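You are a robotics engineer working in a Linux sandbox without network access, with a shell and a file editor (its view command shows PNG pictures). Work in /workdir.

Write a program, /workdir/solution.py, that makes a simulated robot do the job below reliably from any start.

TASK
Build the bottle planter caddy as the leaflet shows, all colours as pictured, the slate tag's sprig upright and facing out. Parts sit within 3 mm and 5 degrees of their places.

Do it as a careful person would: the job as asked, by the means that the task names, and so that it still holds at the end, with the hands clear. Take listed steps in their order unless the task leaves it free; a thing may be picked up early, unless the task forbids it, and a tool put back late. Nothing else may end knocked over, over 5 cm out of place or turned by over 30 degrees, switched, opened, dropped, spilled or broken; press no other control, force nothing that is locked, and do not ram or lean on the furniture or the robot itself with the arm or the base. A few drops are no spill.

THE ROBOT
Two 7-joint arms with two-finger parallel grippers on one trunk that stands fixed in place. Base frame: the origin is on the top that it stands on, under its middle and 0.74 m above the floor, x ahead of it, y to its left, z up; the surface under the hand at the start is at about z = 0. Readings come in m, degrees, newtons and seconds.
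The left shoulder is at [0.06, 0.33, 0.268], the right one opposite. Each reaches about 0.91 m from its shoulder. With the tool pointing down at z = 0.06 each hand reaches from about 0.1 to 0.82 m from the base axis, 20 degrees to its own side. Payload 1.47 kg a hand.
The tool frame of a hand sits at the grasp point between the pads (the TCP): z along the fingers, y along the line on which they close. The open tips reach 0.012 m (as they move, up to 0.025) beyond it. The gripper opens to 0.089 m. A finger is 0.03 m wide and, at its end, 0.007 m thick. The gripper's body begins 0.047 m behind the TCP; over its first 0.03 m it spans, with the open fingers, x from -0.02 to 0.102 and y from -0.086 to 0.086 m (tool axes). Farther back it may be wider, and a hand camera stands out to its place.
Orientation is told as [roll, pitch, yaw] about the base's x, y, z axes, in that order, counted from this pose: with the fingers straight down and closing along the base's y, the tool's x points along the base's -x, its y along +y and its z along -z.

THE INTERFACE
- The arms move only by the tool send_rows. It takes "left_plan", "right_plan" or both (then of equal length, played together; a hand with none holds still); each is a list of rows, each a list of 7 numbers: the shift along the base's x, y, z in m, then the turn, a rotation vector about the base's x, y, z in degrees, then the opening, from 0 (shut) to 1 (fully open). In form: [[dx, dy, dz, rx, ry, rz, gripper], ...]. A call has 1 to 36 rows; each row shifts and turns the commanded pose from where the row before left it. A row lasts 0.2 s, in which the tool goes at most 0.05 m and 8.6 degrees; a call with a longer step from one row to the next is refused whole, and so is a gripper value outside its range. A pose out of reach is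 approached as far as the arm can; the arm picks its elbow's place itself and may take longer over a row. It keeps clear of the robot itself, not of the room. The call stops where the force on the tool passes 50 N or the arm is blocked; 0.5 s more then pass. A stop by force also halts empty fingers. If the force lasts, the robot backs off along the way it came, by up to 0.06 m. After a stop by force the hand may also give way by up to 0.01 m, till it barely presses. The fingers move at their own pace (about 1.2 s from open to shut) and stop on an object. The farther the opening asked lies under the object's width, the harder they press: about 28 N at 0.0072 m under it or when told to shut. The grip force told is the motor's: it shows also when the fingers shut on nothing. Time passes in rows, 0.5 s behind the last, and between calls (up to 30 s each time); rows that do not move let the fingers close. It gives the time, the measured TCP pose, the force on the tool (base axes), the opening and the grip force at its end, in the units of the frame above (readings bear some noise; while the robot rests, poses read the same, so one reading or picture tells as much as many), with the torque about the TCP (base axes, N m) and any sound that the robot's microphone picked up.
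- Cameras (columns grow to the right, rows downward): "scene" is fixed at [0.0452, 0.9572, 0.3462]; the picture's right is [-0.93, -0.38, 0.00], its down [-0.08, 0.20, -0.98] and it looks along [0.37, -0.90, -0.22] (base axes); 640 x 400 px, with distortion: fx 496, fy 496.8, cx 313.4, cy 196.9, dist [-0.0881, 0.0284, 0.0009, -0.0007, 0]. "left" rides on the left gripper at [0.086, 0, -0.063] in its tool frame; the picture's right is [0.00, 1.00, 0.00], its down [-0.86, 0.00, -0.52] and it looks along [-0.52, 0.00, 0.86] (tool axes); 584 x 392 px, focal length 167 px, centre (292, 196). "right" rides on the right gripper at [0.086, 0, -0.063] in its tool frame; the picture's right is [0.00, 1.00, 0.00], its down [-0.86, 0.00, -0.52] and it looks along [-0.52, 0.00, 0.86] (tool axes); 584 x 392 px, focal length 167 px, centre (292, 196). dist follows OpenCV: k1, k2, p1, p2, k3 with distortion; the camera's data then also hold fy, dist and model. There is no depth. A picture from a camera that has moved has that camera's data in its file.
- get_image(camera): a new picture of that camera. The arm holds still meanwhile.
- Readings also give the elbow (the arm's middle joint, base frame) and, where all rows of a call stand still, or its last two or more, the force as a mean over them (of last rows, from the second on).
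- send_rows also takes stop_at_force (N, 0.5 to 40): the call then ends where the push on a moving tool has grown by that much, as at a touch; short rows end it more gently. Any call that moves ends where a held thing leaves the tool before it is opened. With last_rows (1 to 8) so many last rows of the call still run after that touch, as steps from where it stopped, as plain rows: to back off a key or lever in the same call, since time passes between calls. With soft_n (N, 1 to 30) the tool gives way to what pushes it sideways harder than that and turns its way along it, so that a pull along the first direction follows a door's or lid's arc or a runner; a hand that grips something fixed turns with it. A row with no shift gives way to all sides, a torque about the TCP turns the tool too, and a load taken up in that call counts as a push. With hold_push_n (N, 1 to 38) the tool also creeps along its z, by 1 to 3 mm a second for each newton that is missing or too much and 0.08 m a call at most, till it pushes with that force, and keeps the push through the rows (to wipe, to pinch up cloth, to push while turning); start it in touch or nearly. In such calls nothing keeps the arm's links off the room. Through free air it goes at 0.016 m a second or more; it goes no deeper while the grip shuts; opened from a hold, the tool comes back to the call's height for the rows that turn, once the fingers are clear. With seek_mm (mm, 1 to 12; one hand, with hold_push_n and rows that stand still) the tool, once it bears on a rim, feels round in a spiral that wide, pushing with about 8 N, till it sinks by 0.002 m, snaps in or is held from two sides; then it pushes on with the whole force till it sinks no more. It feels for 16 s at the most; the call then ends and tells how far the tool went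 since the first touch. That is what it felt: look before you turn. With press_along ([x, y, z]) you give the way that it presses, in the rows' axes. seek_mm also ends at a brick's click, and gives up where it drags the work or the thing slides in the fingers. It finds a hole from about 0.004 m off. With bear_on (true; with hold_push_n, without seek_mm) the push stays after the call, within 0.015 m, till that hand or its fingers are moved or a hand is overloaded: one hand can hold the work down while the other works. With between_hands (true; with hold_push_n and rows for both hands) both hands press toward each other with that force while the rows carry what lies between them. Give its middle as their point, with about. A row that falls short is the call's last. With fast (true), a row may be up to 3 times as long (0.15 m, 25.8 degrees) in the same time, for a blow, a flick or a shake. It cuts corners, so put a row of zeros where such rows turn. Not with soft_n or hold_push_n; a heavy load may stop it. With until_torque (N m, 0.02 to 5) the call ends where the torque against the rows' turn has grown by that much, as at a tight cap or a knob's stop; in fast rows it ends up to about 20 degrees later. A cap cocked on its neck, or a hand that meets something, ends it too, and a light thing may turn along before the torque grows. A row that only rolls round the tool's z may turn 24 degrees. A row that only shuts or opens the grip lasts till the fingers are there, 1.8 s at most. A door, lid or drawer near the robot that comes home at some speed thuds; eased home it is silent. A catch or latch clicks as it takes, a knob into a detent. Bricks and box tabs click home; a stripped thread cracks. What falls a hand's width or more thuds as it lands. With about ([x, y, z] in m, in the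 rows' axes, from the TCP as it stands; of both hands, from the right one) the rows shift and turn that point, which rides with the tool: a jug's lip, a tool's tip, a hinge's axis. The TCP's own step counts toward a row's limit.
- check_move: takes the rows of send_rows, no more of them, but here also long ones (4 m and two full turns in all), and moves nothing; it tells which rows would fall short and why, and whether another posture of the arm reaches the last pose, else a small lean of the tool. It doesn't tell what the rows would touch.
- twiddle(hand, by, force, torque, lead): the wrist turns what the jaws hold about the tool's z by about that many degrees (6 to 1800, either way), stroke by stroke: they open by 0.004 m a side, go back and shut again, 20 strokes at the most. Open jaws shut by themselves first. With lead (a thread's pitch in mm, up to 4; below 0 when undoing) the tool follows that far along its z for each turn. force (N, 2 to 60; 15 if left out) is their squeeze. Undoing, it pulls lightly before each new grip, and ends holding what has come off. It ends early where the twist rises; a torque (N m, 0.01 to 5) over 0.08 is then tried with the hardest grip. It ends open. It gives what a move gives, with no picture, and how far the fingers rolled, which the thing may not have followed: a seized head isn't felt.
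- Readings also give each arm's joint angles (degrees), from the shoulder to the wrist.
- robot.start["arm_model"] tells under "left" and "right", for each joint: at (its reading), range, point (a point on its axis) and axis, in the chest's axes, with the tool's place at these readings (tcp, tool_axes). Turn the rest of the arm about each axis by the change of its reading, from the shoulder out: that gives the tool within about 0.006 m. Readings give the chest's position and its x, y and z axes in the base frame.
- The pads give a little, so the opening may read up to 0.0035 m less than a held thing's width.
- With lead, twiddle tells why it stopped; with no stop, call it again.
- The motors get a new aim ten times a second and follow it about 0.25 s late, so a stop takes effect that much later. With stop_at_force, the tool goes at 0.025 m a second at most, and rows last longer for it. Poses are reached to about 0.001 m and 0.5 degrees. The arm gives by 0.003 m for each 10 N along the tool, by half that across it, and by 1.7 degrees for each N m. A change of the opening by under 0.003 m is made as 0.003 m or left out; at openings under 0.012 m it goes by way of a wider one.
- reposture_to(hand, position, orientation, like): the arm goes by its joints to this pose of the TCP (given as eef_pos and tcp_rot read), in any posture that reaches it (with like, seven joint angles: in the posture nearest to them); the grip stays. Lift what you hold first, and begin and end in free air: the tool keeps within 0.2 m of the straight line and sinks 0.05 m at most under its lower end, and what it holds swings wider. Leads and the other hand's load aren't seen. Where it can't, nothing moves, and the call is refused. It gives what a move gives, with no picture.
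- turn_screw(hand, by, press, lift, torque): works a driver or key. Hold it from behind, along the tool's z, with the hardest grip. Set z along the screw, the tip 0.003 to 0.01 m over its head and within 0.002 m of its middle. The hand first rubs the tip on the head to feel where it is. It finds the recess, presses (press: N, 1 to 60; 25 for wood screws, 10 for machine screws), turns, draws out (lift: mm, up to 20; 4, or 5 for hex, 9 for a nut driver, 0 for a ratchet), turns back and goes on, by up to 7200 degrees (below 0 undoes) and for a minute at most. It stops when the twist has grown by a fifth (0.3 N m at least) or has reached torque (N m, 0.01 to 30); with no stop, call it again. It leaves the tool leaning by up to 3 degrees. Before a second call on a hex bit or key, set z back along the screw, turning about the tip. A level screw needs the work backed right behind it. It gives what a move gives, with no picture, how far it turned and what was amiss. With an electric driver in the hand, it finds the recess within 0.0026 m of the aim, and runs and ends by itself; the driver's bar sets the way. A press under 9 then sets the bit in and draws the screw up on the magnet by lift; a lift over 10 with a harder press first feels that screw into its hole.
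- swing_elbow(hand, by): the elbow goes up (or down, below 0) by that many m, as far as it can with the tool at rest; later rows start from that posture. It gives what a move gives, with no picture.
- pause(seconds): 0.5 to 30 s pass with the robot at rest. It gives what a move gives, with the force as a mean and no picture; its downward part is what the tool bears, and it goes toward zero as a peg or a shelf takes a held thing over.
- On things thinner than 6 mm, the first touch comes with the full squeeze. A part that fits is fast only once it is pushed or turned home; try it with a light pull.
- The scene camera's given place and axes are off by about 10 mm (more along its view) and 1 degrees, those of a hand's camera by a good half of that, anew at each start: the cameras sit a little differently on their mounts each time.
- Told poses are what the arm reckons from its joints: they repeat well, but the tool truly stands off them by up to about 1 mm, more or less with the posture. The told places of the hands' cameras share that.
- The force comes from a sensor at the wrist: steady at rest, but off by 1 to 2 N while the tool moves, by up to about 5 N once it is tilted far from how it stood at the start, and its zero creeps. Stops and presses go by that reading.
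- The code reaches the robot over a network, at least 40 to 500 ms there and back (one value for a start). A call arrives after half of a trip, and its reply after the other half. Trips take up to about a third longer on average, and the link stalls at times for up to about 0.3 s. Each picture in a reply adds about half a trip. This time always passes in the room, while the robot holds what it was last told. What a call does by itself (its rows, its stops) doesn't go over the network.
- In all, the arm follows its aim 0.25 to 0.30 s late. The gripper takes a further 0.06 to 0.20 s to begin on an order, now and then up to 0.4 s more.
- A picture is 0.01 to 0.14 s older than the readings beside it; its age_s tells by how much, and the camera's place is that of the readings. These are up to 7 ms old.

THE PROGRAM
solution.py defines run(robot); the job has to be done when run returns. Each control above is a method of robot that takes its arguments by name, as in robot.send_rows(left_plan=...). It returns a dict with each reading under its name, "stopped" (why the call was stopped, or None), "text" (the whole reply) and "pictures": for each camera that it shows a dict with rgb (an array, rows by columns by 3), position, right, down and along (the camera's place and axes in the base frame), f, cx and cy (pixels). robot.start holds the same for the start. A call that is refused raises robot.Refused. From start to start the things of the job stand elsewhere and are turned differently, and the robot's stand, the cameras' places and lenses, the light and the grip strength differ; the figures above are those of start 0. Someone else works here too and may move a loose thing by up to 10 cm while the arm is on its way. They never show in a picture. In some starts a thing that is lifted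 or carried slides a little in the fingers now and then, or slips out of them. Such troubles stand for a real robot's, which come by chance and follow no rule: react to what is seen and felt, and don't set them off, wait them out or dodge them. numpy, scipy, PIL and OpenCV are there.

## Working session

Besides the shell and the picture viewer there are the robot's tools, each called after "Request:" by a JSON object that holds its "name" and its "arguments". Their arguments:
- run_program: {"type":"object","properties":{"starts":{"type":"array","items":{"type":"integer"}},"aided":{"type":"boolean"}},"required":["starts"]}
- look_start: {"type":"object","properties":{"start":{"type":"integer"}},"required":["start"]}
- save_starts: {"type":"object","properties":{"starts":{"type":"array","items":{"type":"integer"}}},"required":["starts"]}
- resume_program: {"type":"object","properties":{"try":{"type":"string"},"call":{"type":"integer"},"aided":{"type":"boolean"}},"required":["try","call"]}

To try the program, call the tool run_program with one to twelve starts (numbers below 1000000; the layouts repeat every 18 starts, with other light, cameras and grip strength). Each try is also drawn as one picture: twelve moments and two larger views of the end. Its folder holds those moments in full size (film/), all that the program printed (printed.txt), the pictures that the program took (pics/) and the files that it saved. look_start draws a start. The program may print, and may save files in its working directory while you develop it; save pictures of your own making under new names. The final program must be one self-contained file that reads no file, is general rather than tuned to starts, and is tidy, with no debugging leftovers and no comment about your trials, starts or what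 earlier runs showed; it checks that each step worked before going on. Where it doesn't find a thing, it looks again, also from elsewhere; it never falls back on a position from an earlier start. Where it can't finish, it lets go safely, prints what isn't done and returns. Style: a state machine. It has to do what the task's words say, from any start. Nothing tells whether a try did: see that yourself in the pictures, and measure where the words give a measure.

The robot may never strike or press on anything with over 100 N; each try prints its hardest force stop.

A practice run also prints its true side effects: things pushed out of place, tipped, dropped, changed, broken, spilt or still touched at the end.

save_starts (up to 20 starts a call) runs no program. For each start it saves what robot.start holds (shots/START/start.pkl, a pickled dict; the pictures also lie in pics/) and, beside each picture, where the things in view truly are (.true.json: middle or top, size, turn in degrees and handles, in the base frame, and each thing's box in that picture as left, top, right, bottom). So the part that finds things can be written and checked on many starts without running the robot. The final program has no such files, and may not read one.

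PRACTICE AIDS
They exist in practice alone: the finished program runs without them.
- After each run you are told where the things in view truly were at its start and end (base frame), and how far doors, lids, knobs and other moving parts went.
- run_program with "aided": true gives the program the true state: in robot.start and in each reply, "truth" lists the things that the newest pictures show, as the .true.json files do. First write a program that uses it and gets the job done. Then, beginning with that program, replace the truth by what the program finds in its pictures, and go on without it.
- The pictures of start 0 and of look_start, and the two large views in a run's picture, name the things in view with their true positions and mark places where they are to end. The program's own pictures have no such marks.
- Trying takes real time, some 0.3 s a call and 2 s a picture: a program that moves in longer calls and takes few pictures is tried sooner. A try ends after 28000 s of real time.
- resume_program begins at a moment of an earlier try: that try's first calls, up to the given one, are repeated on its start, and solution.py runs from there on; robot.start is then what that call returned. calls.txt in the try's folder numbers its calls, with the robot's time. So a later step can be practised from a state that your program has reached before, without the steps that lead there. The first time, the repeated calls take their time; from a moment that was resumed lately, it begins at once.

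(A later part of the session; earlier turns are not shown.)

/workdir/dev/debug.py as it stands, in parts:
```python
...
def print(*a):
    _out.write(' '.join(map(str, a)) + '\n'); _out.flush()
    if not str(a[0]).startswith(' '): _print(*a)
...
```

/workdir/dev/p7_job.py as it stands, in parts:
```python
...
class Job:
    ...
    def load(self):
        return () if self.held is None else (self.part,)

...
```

View /workdir/runs/043_start100/film.png

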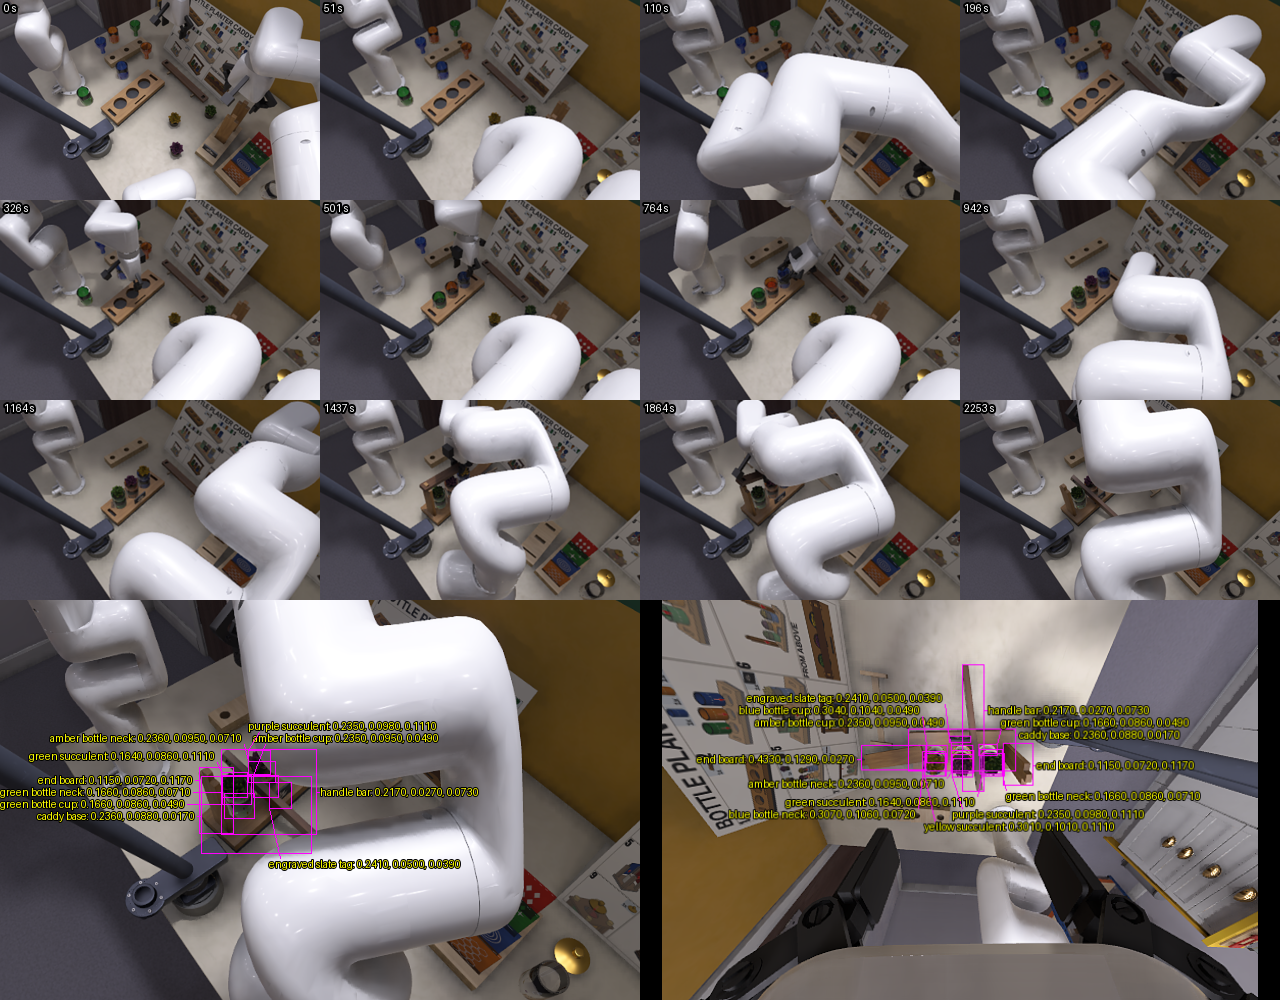

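```bash
cd /workdir; python3 - <<'E'
import glob,json,numpy as np
calls=[l.split() for l in open('runs/043_start100/calls.txt')]
img=[c for c in calls if c[3]=='get_image']
fs=sorted(glob.glob('runs/043_start100/pics/*.json'),key=lambda f:int(f.split('/')[-1].split('_')[0]))
fs=[f for f in fs if not f.split('/')[-1].startswith('000')]
print(len(img),len(fs))
for i,(c,f) in enumerate(zip(img,fs)):
    if float(c[1])<1150: continue
    j=json.load(open(f));r,d,a=(np.array(j[k]) for k in('right','down','along'))
    x=-0.856*d-0.517*a;z=-0.517*d+0.856*a
    tcp=np.array(j['position'])-0.086*x+0.063*z
    print(c[0],c[1][:-2],f.split('/')[-1][:-5],np.round(tcp*1e3,1).tolist(),'yaw %.1f'%np.degrees(np.arctan2(-x[1],-x[0])),'z',np.round(z[:2]*57.3,1).tolist())
E
```

```text
244 244
682 1152 739_right [443.1, -276.4, 254.6] yaw -173.6 z [-0.4, -0.2]
686 1160 743_right [442.3, -276.5, 189.0] yaw -173.6 z [-0.1, 0.1]
695 1175 753_right [119.7, 72.6, 291.1] yaw -172.7 z [-0.0, 0.2]
697 1180 755_right [120.0, 72.4, 222.7] yaw -172.7 z [-0.0, 0.3]
706 1198 764_right [121.1, 73.2, 195.7] yaw -172.4 z [-0.5, -0.2]
709 1202 767_right [120.8, 72.8, 270.5] yaw -172.4 z [-0.5, -0.2]
717 1212 775_right [369.8, -288.4, 257.5] yaw 96.9 z [-0.0, -0.0]
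721 1220 779_right [370.0, -287.1, 186.9] yaw 96.6 z [0.3, -0.3]
729 1232 788_right [358.2, 100.3, 288.7] yaw 97.5 z [-0.2, -0.2]
731 1237 790_right [358.1, 98.7, 216.1] yaw 97.5 z [0.0, 0.1]
739 1254 798_right [358.7, 98.8, 189.2] yaw 97.3 z [-0.2, 0.5]
742 1259 801_right [358.5, 98.5, 272.5] yaw 97.3 z [-0.2, 0.5]
749 1265 808_right [462.2, -24.3, 113.5] yaw 88.9 z [2.1, 0.2]
754 1275 813_right [462.6, -24.6, 36.5] yaw 89.1 z [0.4, 1.3]
761 1287 820_right [277.6, 91.6, 275.6] yaw -172.3 z [-0.7, -0.4]
765 1290 825_right [284.3, 32.5, 294.3] yaw -172.7 z [-1.3, -0.5]
771 1297 831_right [277.4, 91.8, 252.3] yaw -172.6 z [-4.3, -0.5]
777 1308 837_right [277.6, 91.5, 240.4] yaw -173.0 z [-4.1, -0.6]
779 1312 839_right [277.1, 91.7, 266.0] yaw -173.1 z [-4.2, -0.6]
791 1338 851_right [277.1, 92.8, 235.0] yaw -172.8 z [-6.6, -1.4]
793 1341 853_right [277.2, 92.3, 261.2] yaw -172.7 z [-6.7, -1.1]
796 1347 856_right [279.6, 92.9, 246.3] yaw -172.8 z [-2.6, -0.5]
798 1351 858_right [279.9, 92.9, 272.8] yaw -173.2 z [-2.8, -0.8]
813 1389 874_right [281.2, 93.0, 192.5] yaw -172.0 z [-0.4, -1.2]
815 1393 876_right [280.9, 92.9, 216.7] yaw -171.3 z [-0.4, -1.3]
826 1416 887_right [281.2, 92.9, 193.9] yaw -172.2 z [-2.9, -1.6]
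828 1420 889_right [281.4, 92.6, 219.5] yaw -171.5 z [-3.1, -1.7]
842 1449 904_right [277.6, 92.0, 186.0] yaw -172.4 z [-3.6, -0.6]
844 1452 906_right [276.9, 91.7, 211.0] yaw -172.2 z [-3.4, -0.7]
858 1482 920_right [277.3, 93.0, 186.0] yaw -172.6 z [-2.9, -0.4]
860 1485 922_right [277.8, 92.8, 210.6] yaw -172.6 z [-2.6, -0.3]
872 1513 935_right [275.5, 93.7, 186.2] yaw -172.5 z [-0.8, -0.4]
874 1517 937_right [275.7, 93.7, 211.5] yaw -172.4 z [-0.8, -0.4]
888 1547 951_right [276.6, 90.8, 186.9] yaw -172.0 z [-2.8, -1.0]
890 1550 953_right [277.0, 90.8, 212.0] yaw -171.6 z [-2.9, -1.0]
903 1578 966_right [277.4, 92.3, 171.5] yaw -172.0 z [-1.9, 0.1]
905 1582 968_right [277.2, 92.2, 197.2] yaw -172.0 z [-2.0, 0.1]
918 1610 982_right [283.1, 91.3, 167.1] yaw -172.1 z [0.7, -0.1]
920 1614 984_right [283.7, 91.6, 192.2] yaw -172.1 z [0.5, -0.1]
930 1640 994_right [280.4, 90.2, 169.7] yaw -172.0 z [0.1, 0.1]
932 1644 996_right [279.9, 90.4, 195.9] yaw -172.0 z [0.1, 0.1]
944 1671 1008_right [280.9, 94.1, 166.2] yaw -172.2 z [2.8, 0.2]
953 1685 1018_right [286.7, 66.2, 249.7] yaw 157.2 z [-0.2, 0.1]
958 1692 1023_right [258.2, 136.6, 250.4] yaw -113.1 z [0.1, -0.0]
962 1697 1027_right [188.5, 107.1, 250.6] yaw -23.0 z [-0.2, -0.5]
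968 1703 1033_right [194.9, 83.1, 268.8] yaw 8.9 z [-3.4, -0.1]
972 1707 1037_right [203.4, 23.3, 288.8] yaw 8.3 z [-3.5, -0.5]
979 1715 1044_right [197.9, 82.0, 257.1] yaw 7.8 z [-2.2, 0.0]
991 1747 1056_right [197.4, 82.1, 196.2] yaw 7.6 z [1.7, 0.5]
993 1750 1058_right [197.3, 81.7, 222.3] yaw 7.6 z [1.7, 0.5]
1004 1772 1070_right [202.6, 83.2, 190.6] yaw 8.0 z [0.7, 0.6]
1006 1775 1072_right [201.9, 83.0, 216.8] yaw 8.0 z [0.5, 0.6]
1015 1798 1081_right [196.3, 82.0, 195.8] yaw 7.5 z [-0.1, 0.2]
1017 1801 1083_right [196.2, 82.0, 221.3] yaw 7.5 z [-0.2, 0.2]
1026 1821 1092_right [197.3, 84.1, 195.5] yaw 7.8 z [0.4, 0.4]
1028 1825 1094_right [197.7, 84.5, 221.7] yaw 7.8 z [0.4, 0.4]
1037 1845 1103_right [199.6, 82.1, 194.0] yaw 7.8 z [1.4, 0.5]
1039 1848 1105_right [199.5, 81.5, 219.8] yaw 7.9 z [1.3, 0.5]
1051 1873 1118_right [199.7, 84.6, 197.2] yaw 7.3 z [2.6, 0.5]
1053 1876 1120_right [198.9, 84.7, 223.0] yaw 7.3 z [2.3, 0.2]
1066 1902 1133_right [199.6, 82.4, 193.6] yaw 7.7 z [1.1, -0.1]
1068 1906 1135_right [199.0, 82.5, 219.6] yaw 7.7 z [0.9, -0.1]
1078 1930 1145_right [200.3, 81.5, 197.0] yaw 7.3 z [1.1, 0.7]
1080 1934 1147_right [200.4, 81.2, 221.8] yaw 7.3 z [1.3, 0.7]
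1091 1954 1158_right [197.3, 83.6, 198.5] yaw 7.7 z [1.1, 0.3]
1093 1957 1160_right [197.3, 84.4, 223.7] yaw 7.8 z [1.1, 0.3]
1104 1976 1172_right [202.8, 83.2, 194.2] yaw 7.3 z [1.4, 0.4]
1106 1980 1174_right [202.6, 83.1, 219.0] yaw 7.3 z [1.1, 0.3]
1115 2001 1183_right [194.1, 82.4, 199.5] yaw 7.6 z [-0.2, 0.2]
1117 2004 1185_right [193.8, 82.6, 223.6] yaw 7.6 z [-0.2, 0.2]
1126 2022 1194_right [197.3, 85.2, 198.4] yaw 7.6 z [0.7, 0.3]
1128 2026 1196_right [197.3, 85.5, 224.5] yaw 7.5 z [0.8, 0.3]
1137 2047 1205_right [201.2, 80.5, 196.4] yaw 7.4 z [0.4, 0.4]
1144 2057 1212_right [187.9, 107.8, 249.9] yaw -22.9 z [-0.1, 0.0]
1147 2062 1215_right [258.0, 136.5, 249.8] yaw -112.8 z [-0.4, 0.0]
1152 2069 1221_right [285.7, 66.1, 249.9] yaw 157.1 z [-0.1, 0.1]
1157 2076 1226_right [243.6, 34.2, 300.1] yaw 96.9 z [-0.2, -0.4]
1160 2080 1229_right [287.1, 66.1, 300.1] yaw 156.9 z [-0.3, -0.2]
1165 2086 1234_right [279.8, 118.1, 299.9] yaw -142.9 z [-0.1, -0.0]
1168 2090 1237_right [231.1, 140.5, 299.5] yaw -83.0 z [-0.2, -0.1]
1172 2095 1241_right [188.1, 108.2, 300.0] yaw -23.1 z [0.1, -0.2]
1177 2101 1246_right [194.6, 54.8, 299.7] yaw 37.1 z [0.3, 0.1]
1180 2104 1249_right [194.9, 55.0, 299.4] yaw 37.1 z [-0.0, -0.3]
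1185 2110 1254_right [188.6, 108.5, 299.8] yaw -22.8 z [-0.2, -0.1]
1188 2114 1257_right [230.7, 139.9, 300.1] yaw -82.8 z [0.0, -0.0]
1191 2117 1260_right [279.5, 119.0, 300.3] yaw -142.7 z [0.0, 0.1]
1196 2123 1265_right [285.9, 66.7, 300.4] yaw 157.3 z [0.1, -0.0]
1199 2127 1268_right [243.8, 34.4, 300.3] yaw 97.3 z [-0.3, -0.0]
1204 2134 1273_right [243.8, 34.3, 300.1] yaw 97.3 z [0.0, 0.2]
1207 2137 1276_right [286.1, 65.9, 300.5] yaw 156.9 z [-0.0, -0.2]
1212 2143 1281_right [279.2, 119.2, 300.7] yaw -142.6 z [-0.1, 0.0]
1215 2147 1284_right [231.5, 140.5, 299.8] yaw -83.2 z [0.3, -0.1]
1218 2150 1287_right [188.0, 107.4, 300.6] yaw -22.8 z [-0.1, -0.2]
1223 2156 1292_right [194.5, 55.1, 299.4] yaw 37.2 z [0.0, 0.1]
1226 2159 1295_right [194.5, 55.2, 299.5] yaw 37.2 z [0.0, 0.1]
1232 2166 1301_right [188.1, 108.5, 299.9] yaw -22.9 z [0.0, 0.0]
1235 2170 1304_right [230.5, 140.3, 300.6] yaw -82.7 z [-0.2, -0.3]
1238 2174 1307_right [279.8, 120.1, 300.7] yaw -143.0 z [0.0, -0.1]
1243 2179 1313_right [286.5, 66.7, 300.1] yaw 156.8 z [-0.2, 0.1]
1246 2183 1316_right [243.9, 34.1, 300.0] yaw 97.2 z [0.0, -0.2]
1251 2190 1321_right [243.9, 34.4, 299.4] yaw 97.2 z [0.1, -0.2]
1254 2193 1324_right [286.1, 66.2, 299.9] yaw 156.7 z [-0.1, -0.0]
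1259 2199 1329_right [279.9, 118.9, 299.8] yaw -142.6 z [-0.4, -0.2]
1262 2203 1332_right [231.1, 140.4, 300.0] yaw -83.1 z [0.0, -0.1]
1265 2207 1335_right [188.2, 108.4, 299.2] yaw -22.9 z [-0.2, 0.0]
1270 2212 1340_right [194.7, 54.9, 299.6] yaw 37.1 z [0.1, -0.2]
1273 2215 1343_right [194.7, 54.9, 299.8] yaw 37.0 z [0.1, -0.2]
1278 2221 1348_right [188.0, 108.3, 300.5] yaw -22.7 z [-0.1, -0.1]
1281 2225 1351_right [231.0, 140.1, 300.7] yaw -82.8 z [-0.2, 0.2]
1284 2229 1354_right [280.1, 119.8, 300.7] yaw -142.7 z [-0.1, -0.3]
1289 2235 1359_right [286.5, 66.6, 300.7] yaw 157.2 z [0.0, -0.1]
1292 2238 1362_right [244.2, 34.5, 300.0] yaw 97.2 z [-0.0, -0.1]
```

```bash
cd /workdir; cat > dev/mont.py <<'E'
import sys,cv2,numpy as np,glob
run,cols,sc=sys.argv[1],int(sys.argv[2]),float(sys.argv[3]);ims=[]
for n in sys.argv[4:]:
    im=cv2.imread(glob.glob(f'/workdir/runs/{run}/pics/{int(n):03d}_*.png')[0]);im=np.uint8(255*(im/255)**0.8);im=cv2.resize(im,None,fx=sc,fy=sc,interpolation=cv2.INTER_CUBIC);cv2.putText(im,n,(4,18),0,.6,(0,255,255),2);ims.append(im)
while len(ims)%cols: ims.append(0*ims[0])
cv2.imwrite('/workdir/tmp/a.png',np.vstack([np.hstack(ims[i:i+cols]) for i in range(0,len(ims),cols)]))
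E
python3 dev/mont.py 043_start100 3 1.1 813 820 825 831 837 839 851 853 856 858 874 876
```

```text
(no output)
```

View /workdir/tmp/a.png

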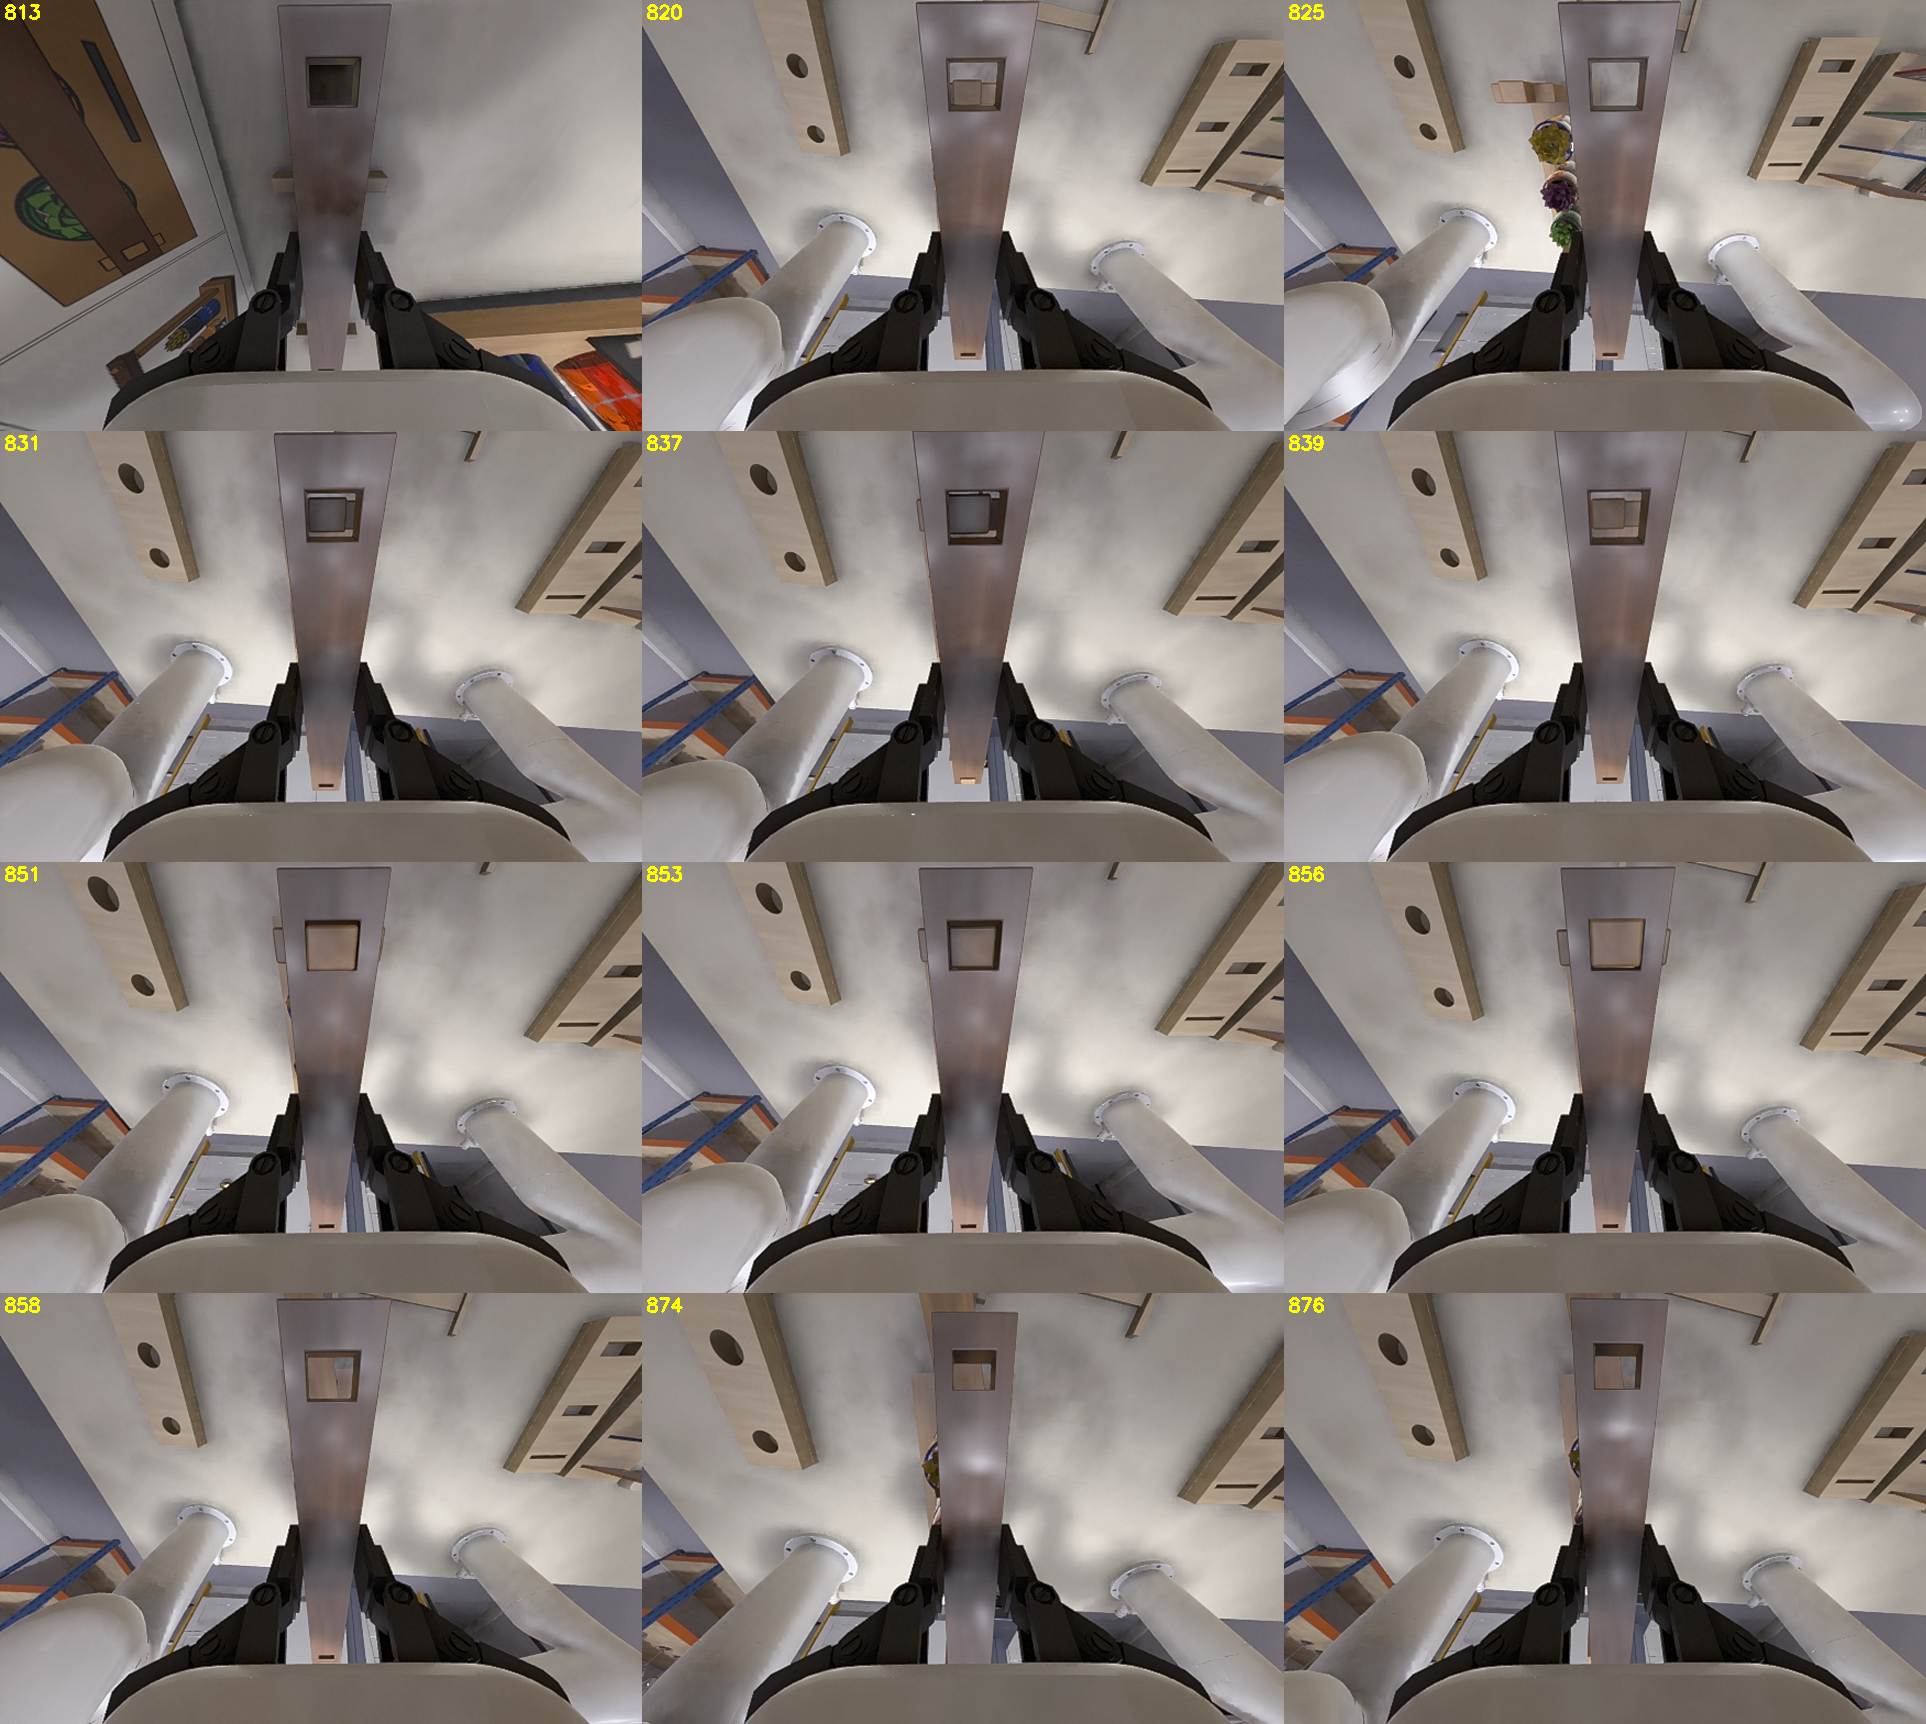

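```bash
cd /workdir/dev; cat final.py; cat xskip.py; cat debug.py; sed -n '/^def confirmed/,/^def [a-z_]*(.*/p' p3_vision.py | head -40; sed -n '/^def fit/,/^def relocate/p' p3_vision.py | head -150
```

```text
"""final.py RUNPREFIX: last true error (mm, against the true base) and tilt of each seated part, from the aided logs"""
from showlog import *
import os
np.set_printoptions(precision=1,suppress=True,linewidth=200)
def tname(p):
    w=p.name.split();return {'base':'caddy base','cup':w[0]+' bottle cup','neck':w[0]+' bottle neck','succulent':p.name,'tag':'engraved slate tag','board':'end board','handle':'handle bar'}[w[-1]]
def true_of(d,p,near):
    c=[x for x in d['truth'] or [] if x['name']==tname(p)]
    return min(c,key=lambda x:np.linalg.norm(x['centre']-near)) if c else None
if __name__=='__main__':
  for f in sorted(glob.glob(f'/workdir/runs/{sys.argv[1]}*/log.pkl')):
    L=pickle.load(open(f,'rb'));out=[]
    for k in range(1,14):
        for d in L['views'][::-1]:
            P=mkparts(d);p=P[k]
            if P[0].pose is None or not p.seated and not(d['state']=='verify' and d['part']==k): continue
            b=true_of(d,P[0],P[0].middle())
            if not b: continue
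            B=P[0].pose.copy();B[:2,3]=b['centre'][:2]
            m=apply(B@p.seat,p.shape.middle[None])[0];x=true_of(d,p,m)
            if x and np.linalg.norm(x['centre']-m)<.1:
                out.append('%s%.1f/%d'%(p.kind.name[0],1e3*np.linalg.norm((x['centre']-m)[:2]),x['tilt']));break
    print(f.split('/')[-2],' '.join(out))

# ---- data gathering: after a drop only look round, then go on with the next part
_origin = None
def _search(self):
    part = self.part; self.now = 'lost'
    if part.last_seen is not None and self.base.pose is not None:
        centre = apply(part.last_seen, part.shape.middle[None])[0]
        try:
            for reach, height, spins in SEARCHES: self.look_round(self.nearest_arm(centre), centre, height, spins)
        except Trouble as t: print('look', t)
    part.seated = True
    return self.choose
Job.search = _search
_goal = Job.goal
Job.goal = lambda self: self.base.pose @ self.part.seat if self.part.kind is HANDLE else _goal(self)
_choose = Job.choose
def _choose2(self):
    if 'set' not in _D:
        _D['set'] = 1; k0 = FIRST[int(abs(self.base.pose[0, 3]) * 1e5) % len(FIRST)]; print('first dropped', k0)
        DROPS.clear(); DROPS.update({k: 1 for k in range(k0, 14)})
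    return _choose(self)
Job.choose = _choose2
Job.lay_base = lambda self: setattr(self.base, 'seated', True) or self.choose
FIRST = [1, 1, 4, 4, 7]


# ---- development hooks (not part of the final program)
import pickle, time
np.set_printoptions(precision=1, suppress=True, linewidth=200)
LOG = {'views': [], 'truth': {}, 'events': []}
_T0 = time.time()
_out = open('log.txt', 'w')
_print = print
def print(*a):
    _out.write(' '.join(map(str, a)) + '\n'); _out.flush()
    if not str(a[0]).startswith(' '): _print(*a)
class Spy:
    def __init__(s, robot):
        s.r, s.start, s.Refused, s.n, s.t, s.job = robot, robot.start, robot.Refused, 0, 0, None
    def __getattr__(s, name):
        def call(**k):
            r = getattr(s.r, name)(**k); s.n += 1; s.t = r.get('t', s.t)
            if name == 'send_rows':
                h = 'left' if 'left_plan' in k else 'right'; rows = np.array(k[h + '_plan'])
                print('    #%d t%.0f %s n%d d%s r%s g%.0f %s-> p%s w%.1f F%s j%s %s' % (s.n, s.t, h[0], len(rows), rows[:, :3].sum(0) * 1e3, rows[:, 3:6].sum(0), rows[-1, 6] * 89,
                      'F%g ' % k['stop_at_force'] if 'stop_at_force' in k else 'press ' if 'soft_n' in k else '', np.array(r[h + '_eef_pos']) * 1e3, r[h + '_grip_width'] * 1e3, np.array(r[h + '_ft_force']), np.int32(r[h + '_joint angles']), (r['stopped'] or '').replace('the force on the tool changed by as much as was asked', 'touch')[:90]))
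                extra = [l for l in r['text'].split('\n') if 'reach' in l or 'sound' in l or 'heard' in l]
                if extra: print('    !!', extra)
            elif name == 'check_move':
                print('    #%d check %s' % (s.n, r['text'][:20] + re.sub(r'^[^(]*', '', r['text'])[:200]))
            elif name == 'get_image':
                s.truth = r.get('truth')
            else:
                h = k['hand']; print('    #%d %s %s -> p%s j%s %s' % (s.n, name, h[0], np.array(r[h + '_eef_pos']) * 1e3, np.int32(r[h + '_joint angles']), r['stopped'] or ''))
            return r
        return call
_look = Arm.look
def look(self):
    v = _look(self); job = self.robot.job
    LOG['views'].append(dict(n=self.robot.n, hand=self.name, jpg=cv2.imencode('.png', v.rgb)[1], told=v.told, lens=v.lens, tool=v.tool, width=v.width, error=self.camera.error.copy(), cast=self.camera.cast,
                             poses=[p.pose for p in job.parts], seated=[p.seated for p in job.parts], merits=[p.merit for p in job.parts], held=job.held, part=job.parts.index(job.part), state=job.now, truth=self.robot.truth))
    print('    #%d view %d' % (self.robot.n, len(LOG['views']) - 1))
    return v
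Arm.look = look
def _wrap(name):
    f = getattr(Job, name)
    def g(self):
        self.now = name
        print(' [%s] %s t%.0f real%.0f' % (name, self.part.name, self.robot.t, time.time() - _T0))
        r = f(self)
        if name == 'plan' and self.transfer:
            t = self.transfer; print('  option', t.arm.name, round(t.cost, 1), 'open', t.grip.opening, t.arm.stations(np.array([self.pick_pose(), self.goal() @ t.placed @ t.grip.tool])).dot(np.diag([1e3, 1, 1e3, 1, 1, 1])).round().tolist())
        if name in ('survey', 'lay_base'):
            print('  cams', [difference(np.eye(4), a.camera.error) * ([1e3] * 3 + [57.3] * 3) for a in sorted(self.arms, key=lambda a: a.name)])
        if name == 'survey':
            LOG['gaps'] = np.float16(self.scene.gaps[:, :, :60]); LOG['wall'] = self.scene.wall; print('  wall', self.scene.wall)
            for p in self.parts: print('  found', p.name, None if p.pose is None else p.middle() * 1e3, round(p.merit, 2))
        return r
    setattr(Job, name, g)
for _n in STATES: _wrap(_n)
def run(robot):
    spy = Spy(robot); job = spy.job = Job(spy); job.now = ''
    LOG['start'] = {k: v for k, v in robot.start.items() if k != 'pictures'}
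    try:
        job.run()
    finally:
        import resource
        print('sim', spy.t, 'MB', resource.getrusage(0).ru_maxrss // 1024, 'cpu', round(time.process_time()), 'real', round(time.time() - _T0), 'views', len(LOG['views']))
        pickle.dump(LOG, open('log.pkl', 'wb'))
def confirmed(part, goal, views):
    """Whether the pictures show the part at its goal.  A succulent has few edges and is told by its colour."""
    frame, support = fit(part.shape, goal, views, (2, 2, 1, 3, 3, 1))
    colour = colour_match(part, goal, views)
    print('  check', part.name, len(views), round(1000 * misfit(part, frame, goal), 1), round(support, 2), round(colour, 2))
    return colour + support * (part.kind is not PLANT) > PROOF[part.kind] and misfit(part, frame, goal) < 6 * MM


def lean(part, views, blockers):
def fit(shape, frame, views, spread, window=5 * MM, blockers=(), about=None, cameras=()):
    """Refines a pose until the shape's edges lie on those in the pictures.

    spread tells how far the pose may plausibly be off: three shifts (mm) and three turns (degrees)
    in the frame `about`, by default a level one in the shape's middle.  The mounts of the listed
    cameras are refined too.
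    Returns the pose and the share of the edge samples that the pictures confirm (NaN if too few show).
    """
    if about is None:
        about = shift(*apply(frame, shape.middle[None])[0]) @ turn('z', np.degrees(np.arctan2(frame[1, 0], frame[0, 0])))
    axes, pivot = about[:3, :3], about[:3, 3]
    stiffness = np.concatenate([np.multiply(spread, [MM] * 3 + [np.pi / 180] * 3)] + [MOUNT_ERROR / 2] * len(cameras)) ** -2
    moved, support = np.zeros(len(stiffness)), 0.0
    clears = [view.clear([part for part in blockers if hides(part, view, shape, frame)]) for view in views]
    for width in np.r_[np.geomspace(window, 0.7 * MM, 5), 0.7 * MM]:
        jacobians, misses, weights, scales = [], [], [], []
        for view, clear in zip(views, clears):
            points, slopes, found, distinct = edge_equations(view, clear, shape, frame, width)
            blocks = [slopes @ axes, np.cross(points - pivot, slopes) @ axes]
            for camera in cameras:
                own = -view.pose[:3, :3] * (view.camera is camera)
                blocks += [slopes @ own, np.cross(points - view.eye, slopes) @ own]
            jacobians.append(np.hstack(blocks))
            misses.append(found)
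            weights.append(distinct)
            scales.append(np.maximum(0.3, 0.3 * width * np.linalg.norm(slopes, axis=1)))
        if sum(map(len, misses)) < max(12, len(shape.edges) // 10):
            return frame, np.nan
        jacobian, miss, weight, tolerance = map(np.concatenate, (jacobians, misses, weights, scales))
        step = np.zeros(len(stiffness))
        for attempt in range(6):
            loose = tolerance * (3 if attempt < 2 else 1)
            trust = weight / (loose ** 2 + (miss - jacobian @ step) ** 2) / 6
            step = np.linalg.solve(jacobian.T @ (trust[:, None] * jacobian) + np.diag(stiffness),
                                   jacobian.T @ (trust * miss) - stiffness * moved)
        moved += step
        frame = shift(*pivot) @ nudge(np.r_[axes @ step[:3], axes @ step[3:6]]) @ shift(*-pivot) @ frame
        pivot = pivot + axes @ step[:3]
        for i, camera in enumerate(cameras, 1):
            camera.error = camera.error @ nudge(step[6 * i:6 * i + 6])
        support = np.mean(weight * (np.abs(miss - jacobian @ step) < 0.7))
    return frame, support


def hides(part, view, shape, frame):
    """Whether the part lies between the camera and some of the shape."""
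    if part.pose is None:
        return False
    targets = apply(frame, shape.skin[::7])
    steps = np.arange(0.01, 0.25, 0.008)[:, None, None]
    rays = targets + steps * unit(view.eye - targets)
    return part.shape.distance(apply(inverse(part.pose), rays)).min() < 0


def colour_match(part, frame, views, blockers=()):
    """The share of the part's colour inside its silhouette, less that just outside it."""
    sums = np.zeros((2, 2))
    for view in views:
        clear = view.clear([other for other in blockers if hides(other, view, part.shape, frame)])
        inside = view.silhouette(part.shape.solids, frame)
        band = view.silhouette(part.shape.solids, frame, 5) & ~view.silhouette(part.shape.solids, frame, 1)
        likeness = view.likeness(part.colour)
        if part.kind is PLANT:
            pot, leaves = (view.silhouette(solids, frame) for solids in (part.shape.solids[:1], part.shape.solids[1:]))
            pot &= ~leaves | (apply(inverse(frame), view.eye[None])[0, 2] < POT_HEIGHT)
            likeness = np.maximum(likeness * ~pot, view.likeness('pot') * (pot | ~inside))
        sums += [(likeness[mask & clear].sum(), np.sum(mask & clear)) for mask in (inside, band)]
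    shares = sums[:, 0] / np.maximum(sums[:, 1], 30)
    return shares[0] - 0.7 * shares[1]


def best_views(views, point, count):
    """The views that show a point from nearest by."""
    showing = [view for view in views if view.project(point[None])[1][0] > 0.03
               and sample(view.clear(), view.project(point[None])[0])[0]]
    return sorted(showing, key=lambda view: np.linalg.norm(view.eye - point))[:count]


# ------------------------------------------------------------------ telling the parts apart

PROOF = {CUP: 0.55, NECK: 0.88, PLANT: 0.16, TAG: 0.95, BOARD: 0.7, HANDLE: 0.75}


def measure(part, frame, views, blockers=(), reach=8, askew=False):
    """Fits a loose part near a pose.  Returns how well the pictures bear it out, and the pose."""
    blockers = [other for other in blockers if not (other.seated and depths(part, frame, other).max() > 2 * MM)]
    spread = (reach,) * 6 if askew else (reach, reach, 5, 12, 5, reach) if part.kind is HANDLE else (reach, reach, 1, 0.5, 0.5, reach)
    frame, support = fit(part.shape, frame, views, spread, blockers=blockers)
    return np.nan_to_num(support) * colour_match(part, frame, views, blockers), frame


def misfit(part, frame, goal):
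    """How far the part's farthest point is from where it would be at the goal."""
    points = part.shape.corners * (0, 0, 1) if part.kind.round else part.shape.corners
    return np.linalg.norm(apply(frame, points) - apply(goal @ part.kind.twins, points), axis=-1).max(1).min()


def depths(part, frame, other, scale=1.0):
    """How deep the points on the part's surface lie within the other's outline, with the part shrunk to a scale."""
    points = part.shape.middle + scale * (part.shape.skin - part.shape.middle)
    return -other.shape.distance(apply(inverse(other.pose) @ frame, points))


def overlap(part, frame, other):
    """Whether the part would take up the other's room.

    What is built already has hollows, in which it may sit, and a loose part may have been pushed aside by it.
    """
    allowed = 0 if other.kind is part.kind else 0.85 if other.seated else 0.4 * (part.fallen and other.colour != part.colour)
    return np.mean(depths(part, frame, other, 0.6) > 0) > allowed


def possible(part, frame, known):
    """Whether the part could lie so: in no other's room, and borne by the table, something low or another part."""
    lowest = apply(frame, part.shape.corners)[:, 2].min()
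    borne = -10 * MM < lowest < BASE_TOP + 15 * MM or any(depths(part, frame, other).max() > -10 * MM for other in known if other.seated)
    return borne and not any(overlap(part, frame, other) for other in known)


def merit_of(sighting):
    return sighting[0]


def resting_sightings(part, cloud, views, known):
    """Merits and poses for a part that lies in one of its usual ways."""
    sightings = []
    for frame in proposals(part.kind, cloud)[:10]:
        near = best_views(views, apply(frame, part.shape.middle[None])[0], 6)
        doubts = [np.eye(4), *DOUBTS.get((part.kind, frame[2, 2] > 0.9), ())]
        best = max((measure(part, frame @ doubt, near, known) for doubt in doubts), key=merit_of)
        sightings.append(measure(part, best[1], near, known) if best[0] > LEAST_MERIT else best)
    return sightings


def tumbled_sightings(part, views, guesses, known):
    """Merits and poses for a part that may lie in any way, near one of the guesses."""
    def tried(frame):
        near = best_views(views, apply(frame, part.shape.middle[None])[0], 6)
        merit, frame = max((measure(part, frame @ end, near, known, askew=True) for end in ends), key=merit_of)
        return merit * possible(part, frame, known), frame

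    ends = [np.eye(4), *DOUBTS.get((part.kind, False), ())]
    sightings = [tried(frame) for frame in guesses]
    for jolt in jolts(part.shape, np.random.default_rng(0), 20, 8 * MM) if sightings else ():
        sightings.append(tried(max(sightings, key=merit_of)[1] @ jolt))
    return [(merit, frame @ OVERTURNS[HANDLE] if part.kind is HANDLE and frame[2, 2] < 0 else frame) for merit, frame in sightings]


def locate(missing, views, area, known):
    """Gives each missing part the best place in the area that no other part has taken."""
```

```bash
cd /workdir/runs; for d in 02[5-9]_* 03*_* 04[01]_*; do [ -f $d/log.txt ] && awk -v d=$d '/\[seat\] handle/{s=1} /\[release\] handle/{s=0} s&&/seated\?/{o=o" "$2"/"$3} END{if(o!="")printf "%s:%s; ", d, o}' $d/log.txt; done
```

```text
025_start46: 1.3/0.5; 025_start47: 1.9/-0.1; 025_start48: 0.6/0.1; 025_start49: 1.6/0.7; 025_start50: 2.1/0.5; 025_start51: 3.2/1.0; 027_start52: 1.0/0.1; 027_start56: 2.1/-0.8; 027_start57: 2.0/0.4; 029_start21: 17.9/6.7 2.6/0.3; 032_start58: 18.6/7.4 22.0/20.0 2.4/0.7; 032_start59: 1.8/0.8; 032_start60: 1.7/1.0; 032_start61: 2.5/1.0; 032_start63: 1.8/0.0; 034_start71: 2.2/1.2; 034_start72: 1.9/0.8; 034_start73: 18.6/13.0 20.9/18.5 21.6/19.1 20.7/18.5 1.8/1.2; 034_start74: 1.4/0.8; 034_start75: 2.7/1.6; 035_start77: 1.2/0.9; 035_start78: 1.9/0.1; 035_start79: 1.2/-0.3; 035_start80: 2.6/1.4; 036_start79: 1.5/-0.4; 037_start84: 1.4/0.4; 037_start86: 3.5/-0.9; 038_start83: 3.0/-2.0; 039_start82: 1.8/0.8; 040_start87: 4.8/-0.2; 040_start88: 1.2/-0.0; 040_start91: 1.9/0.9; 040_start98: 0.9/0.4; 041_start89: 1.9/-0.2; 
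```

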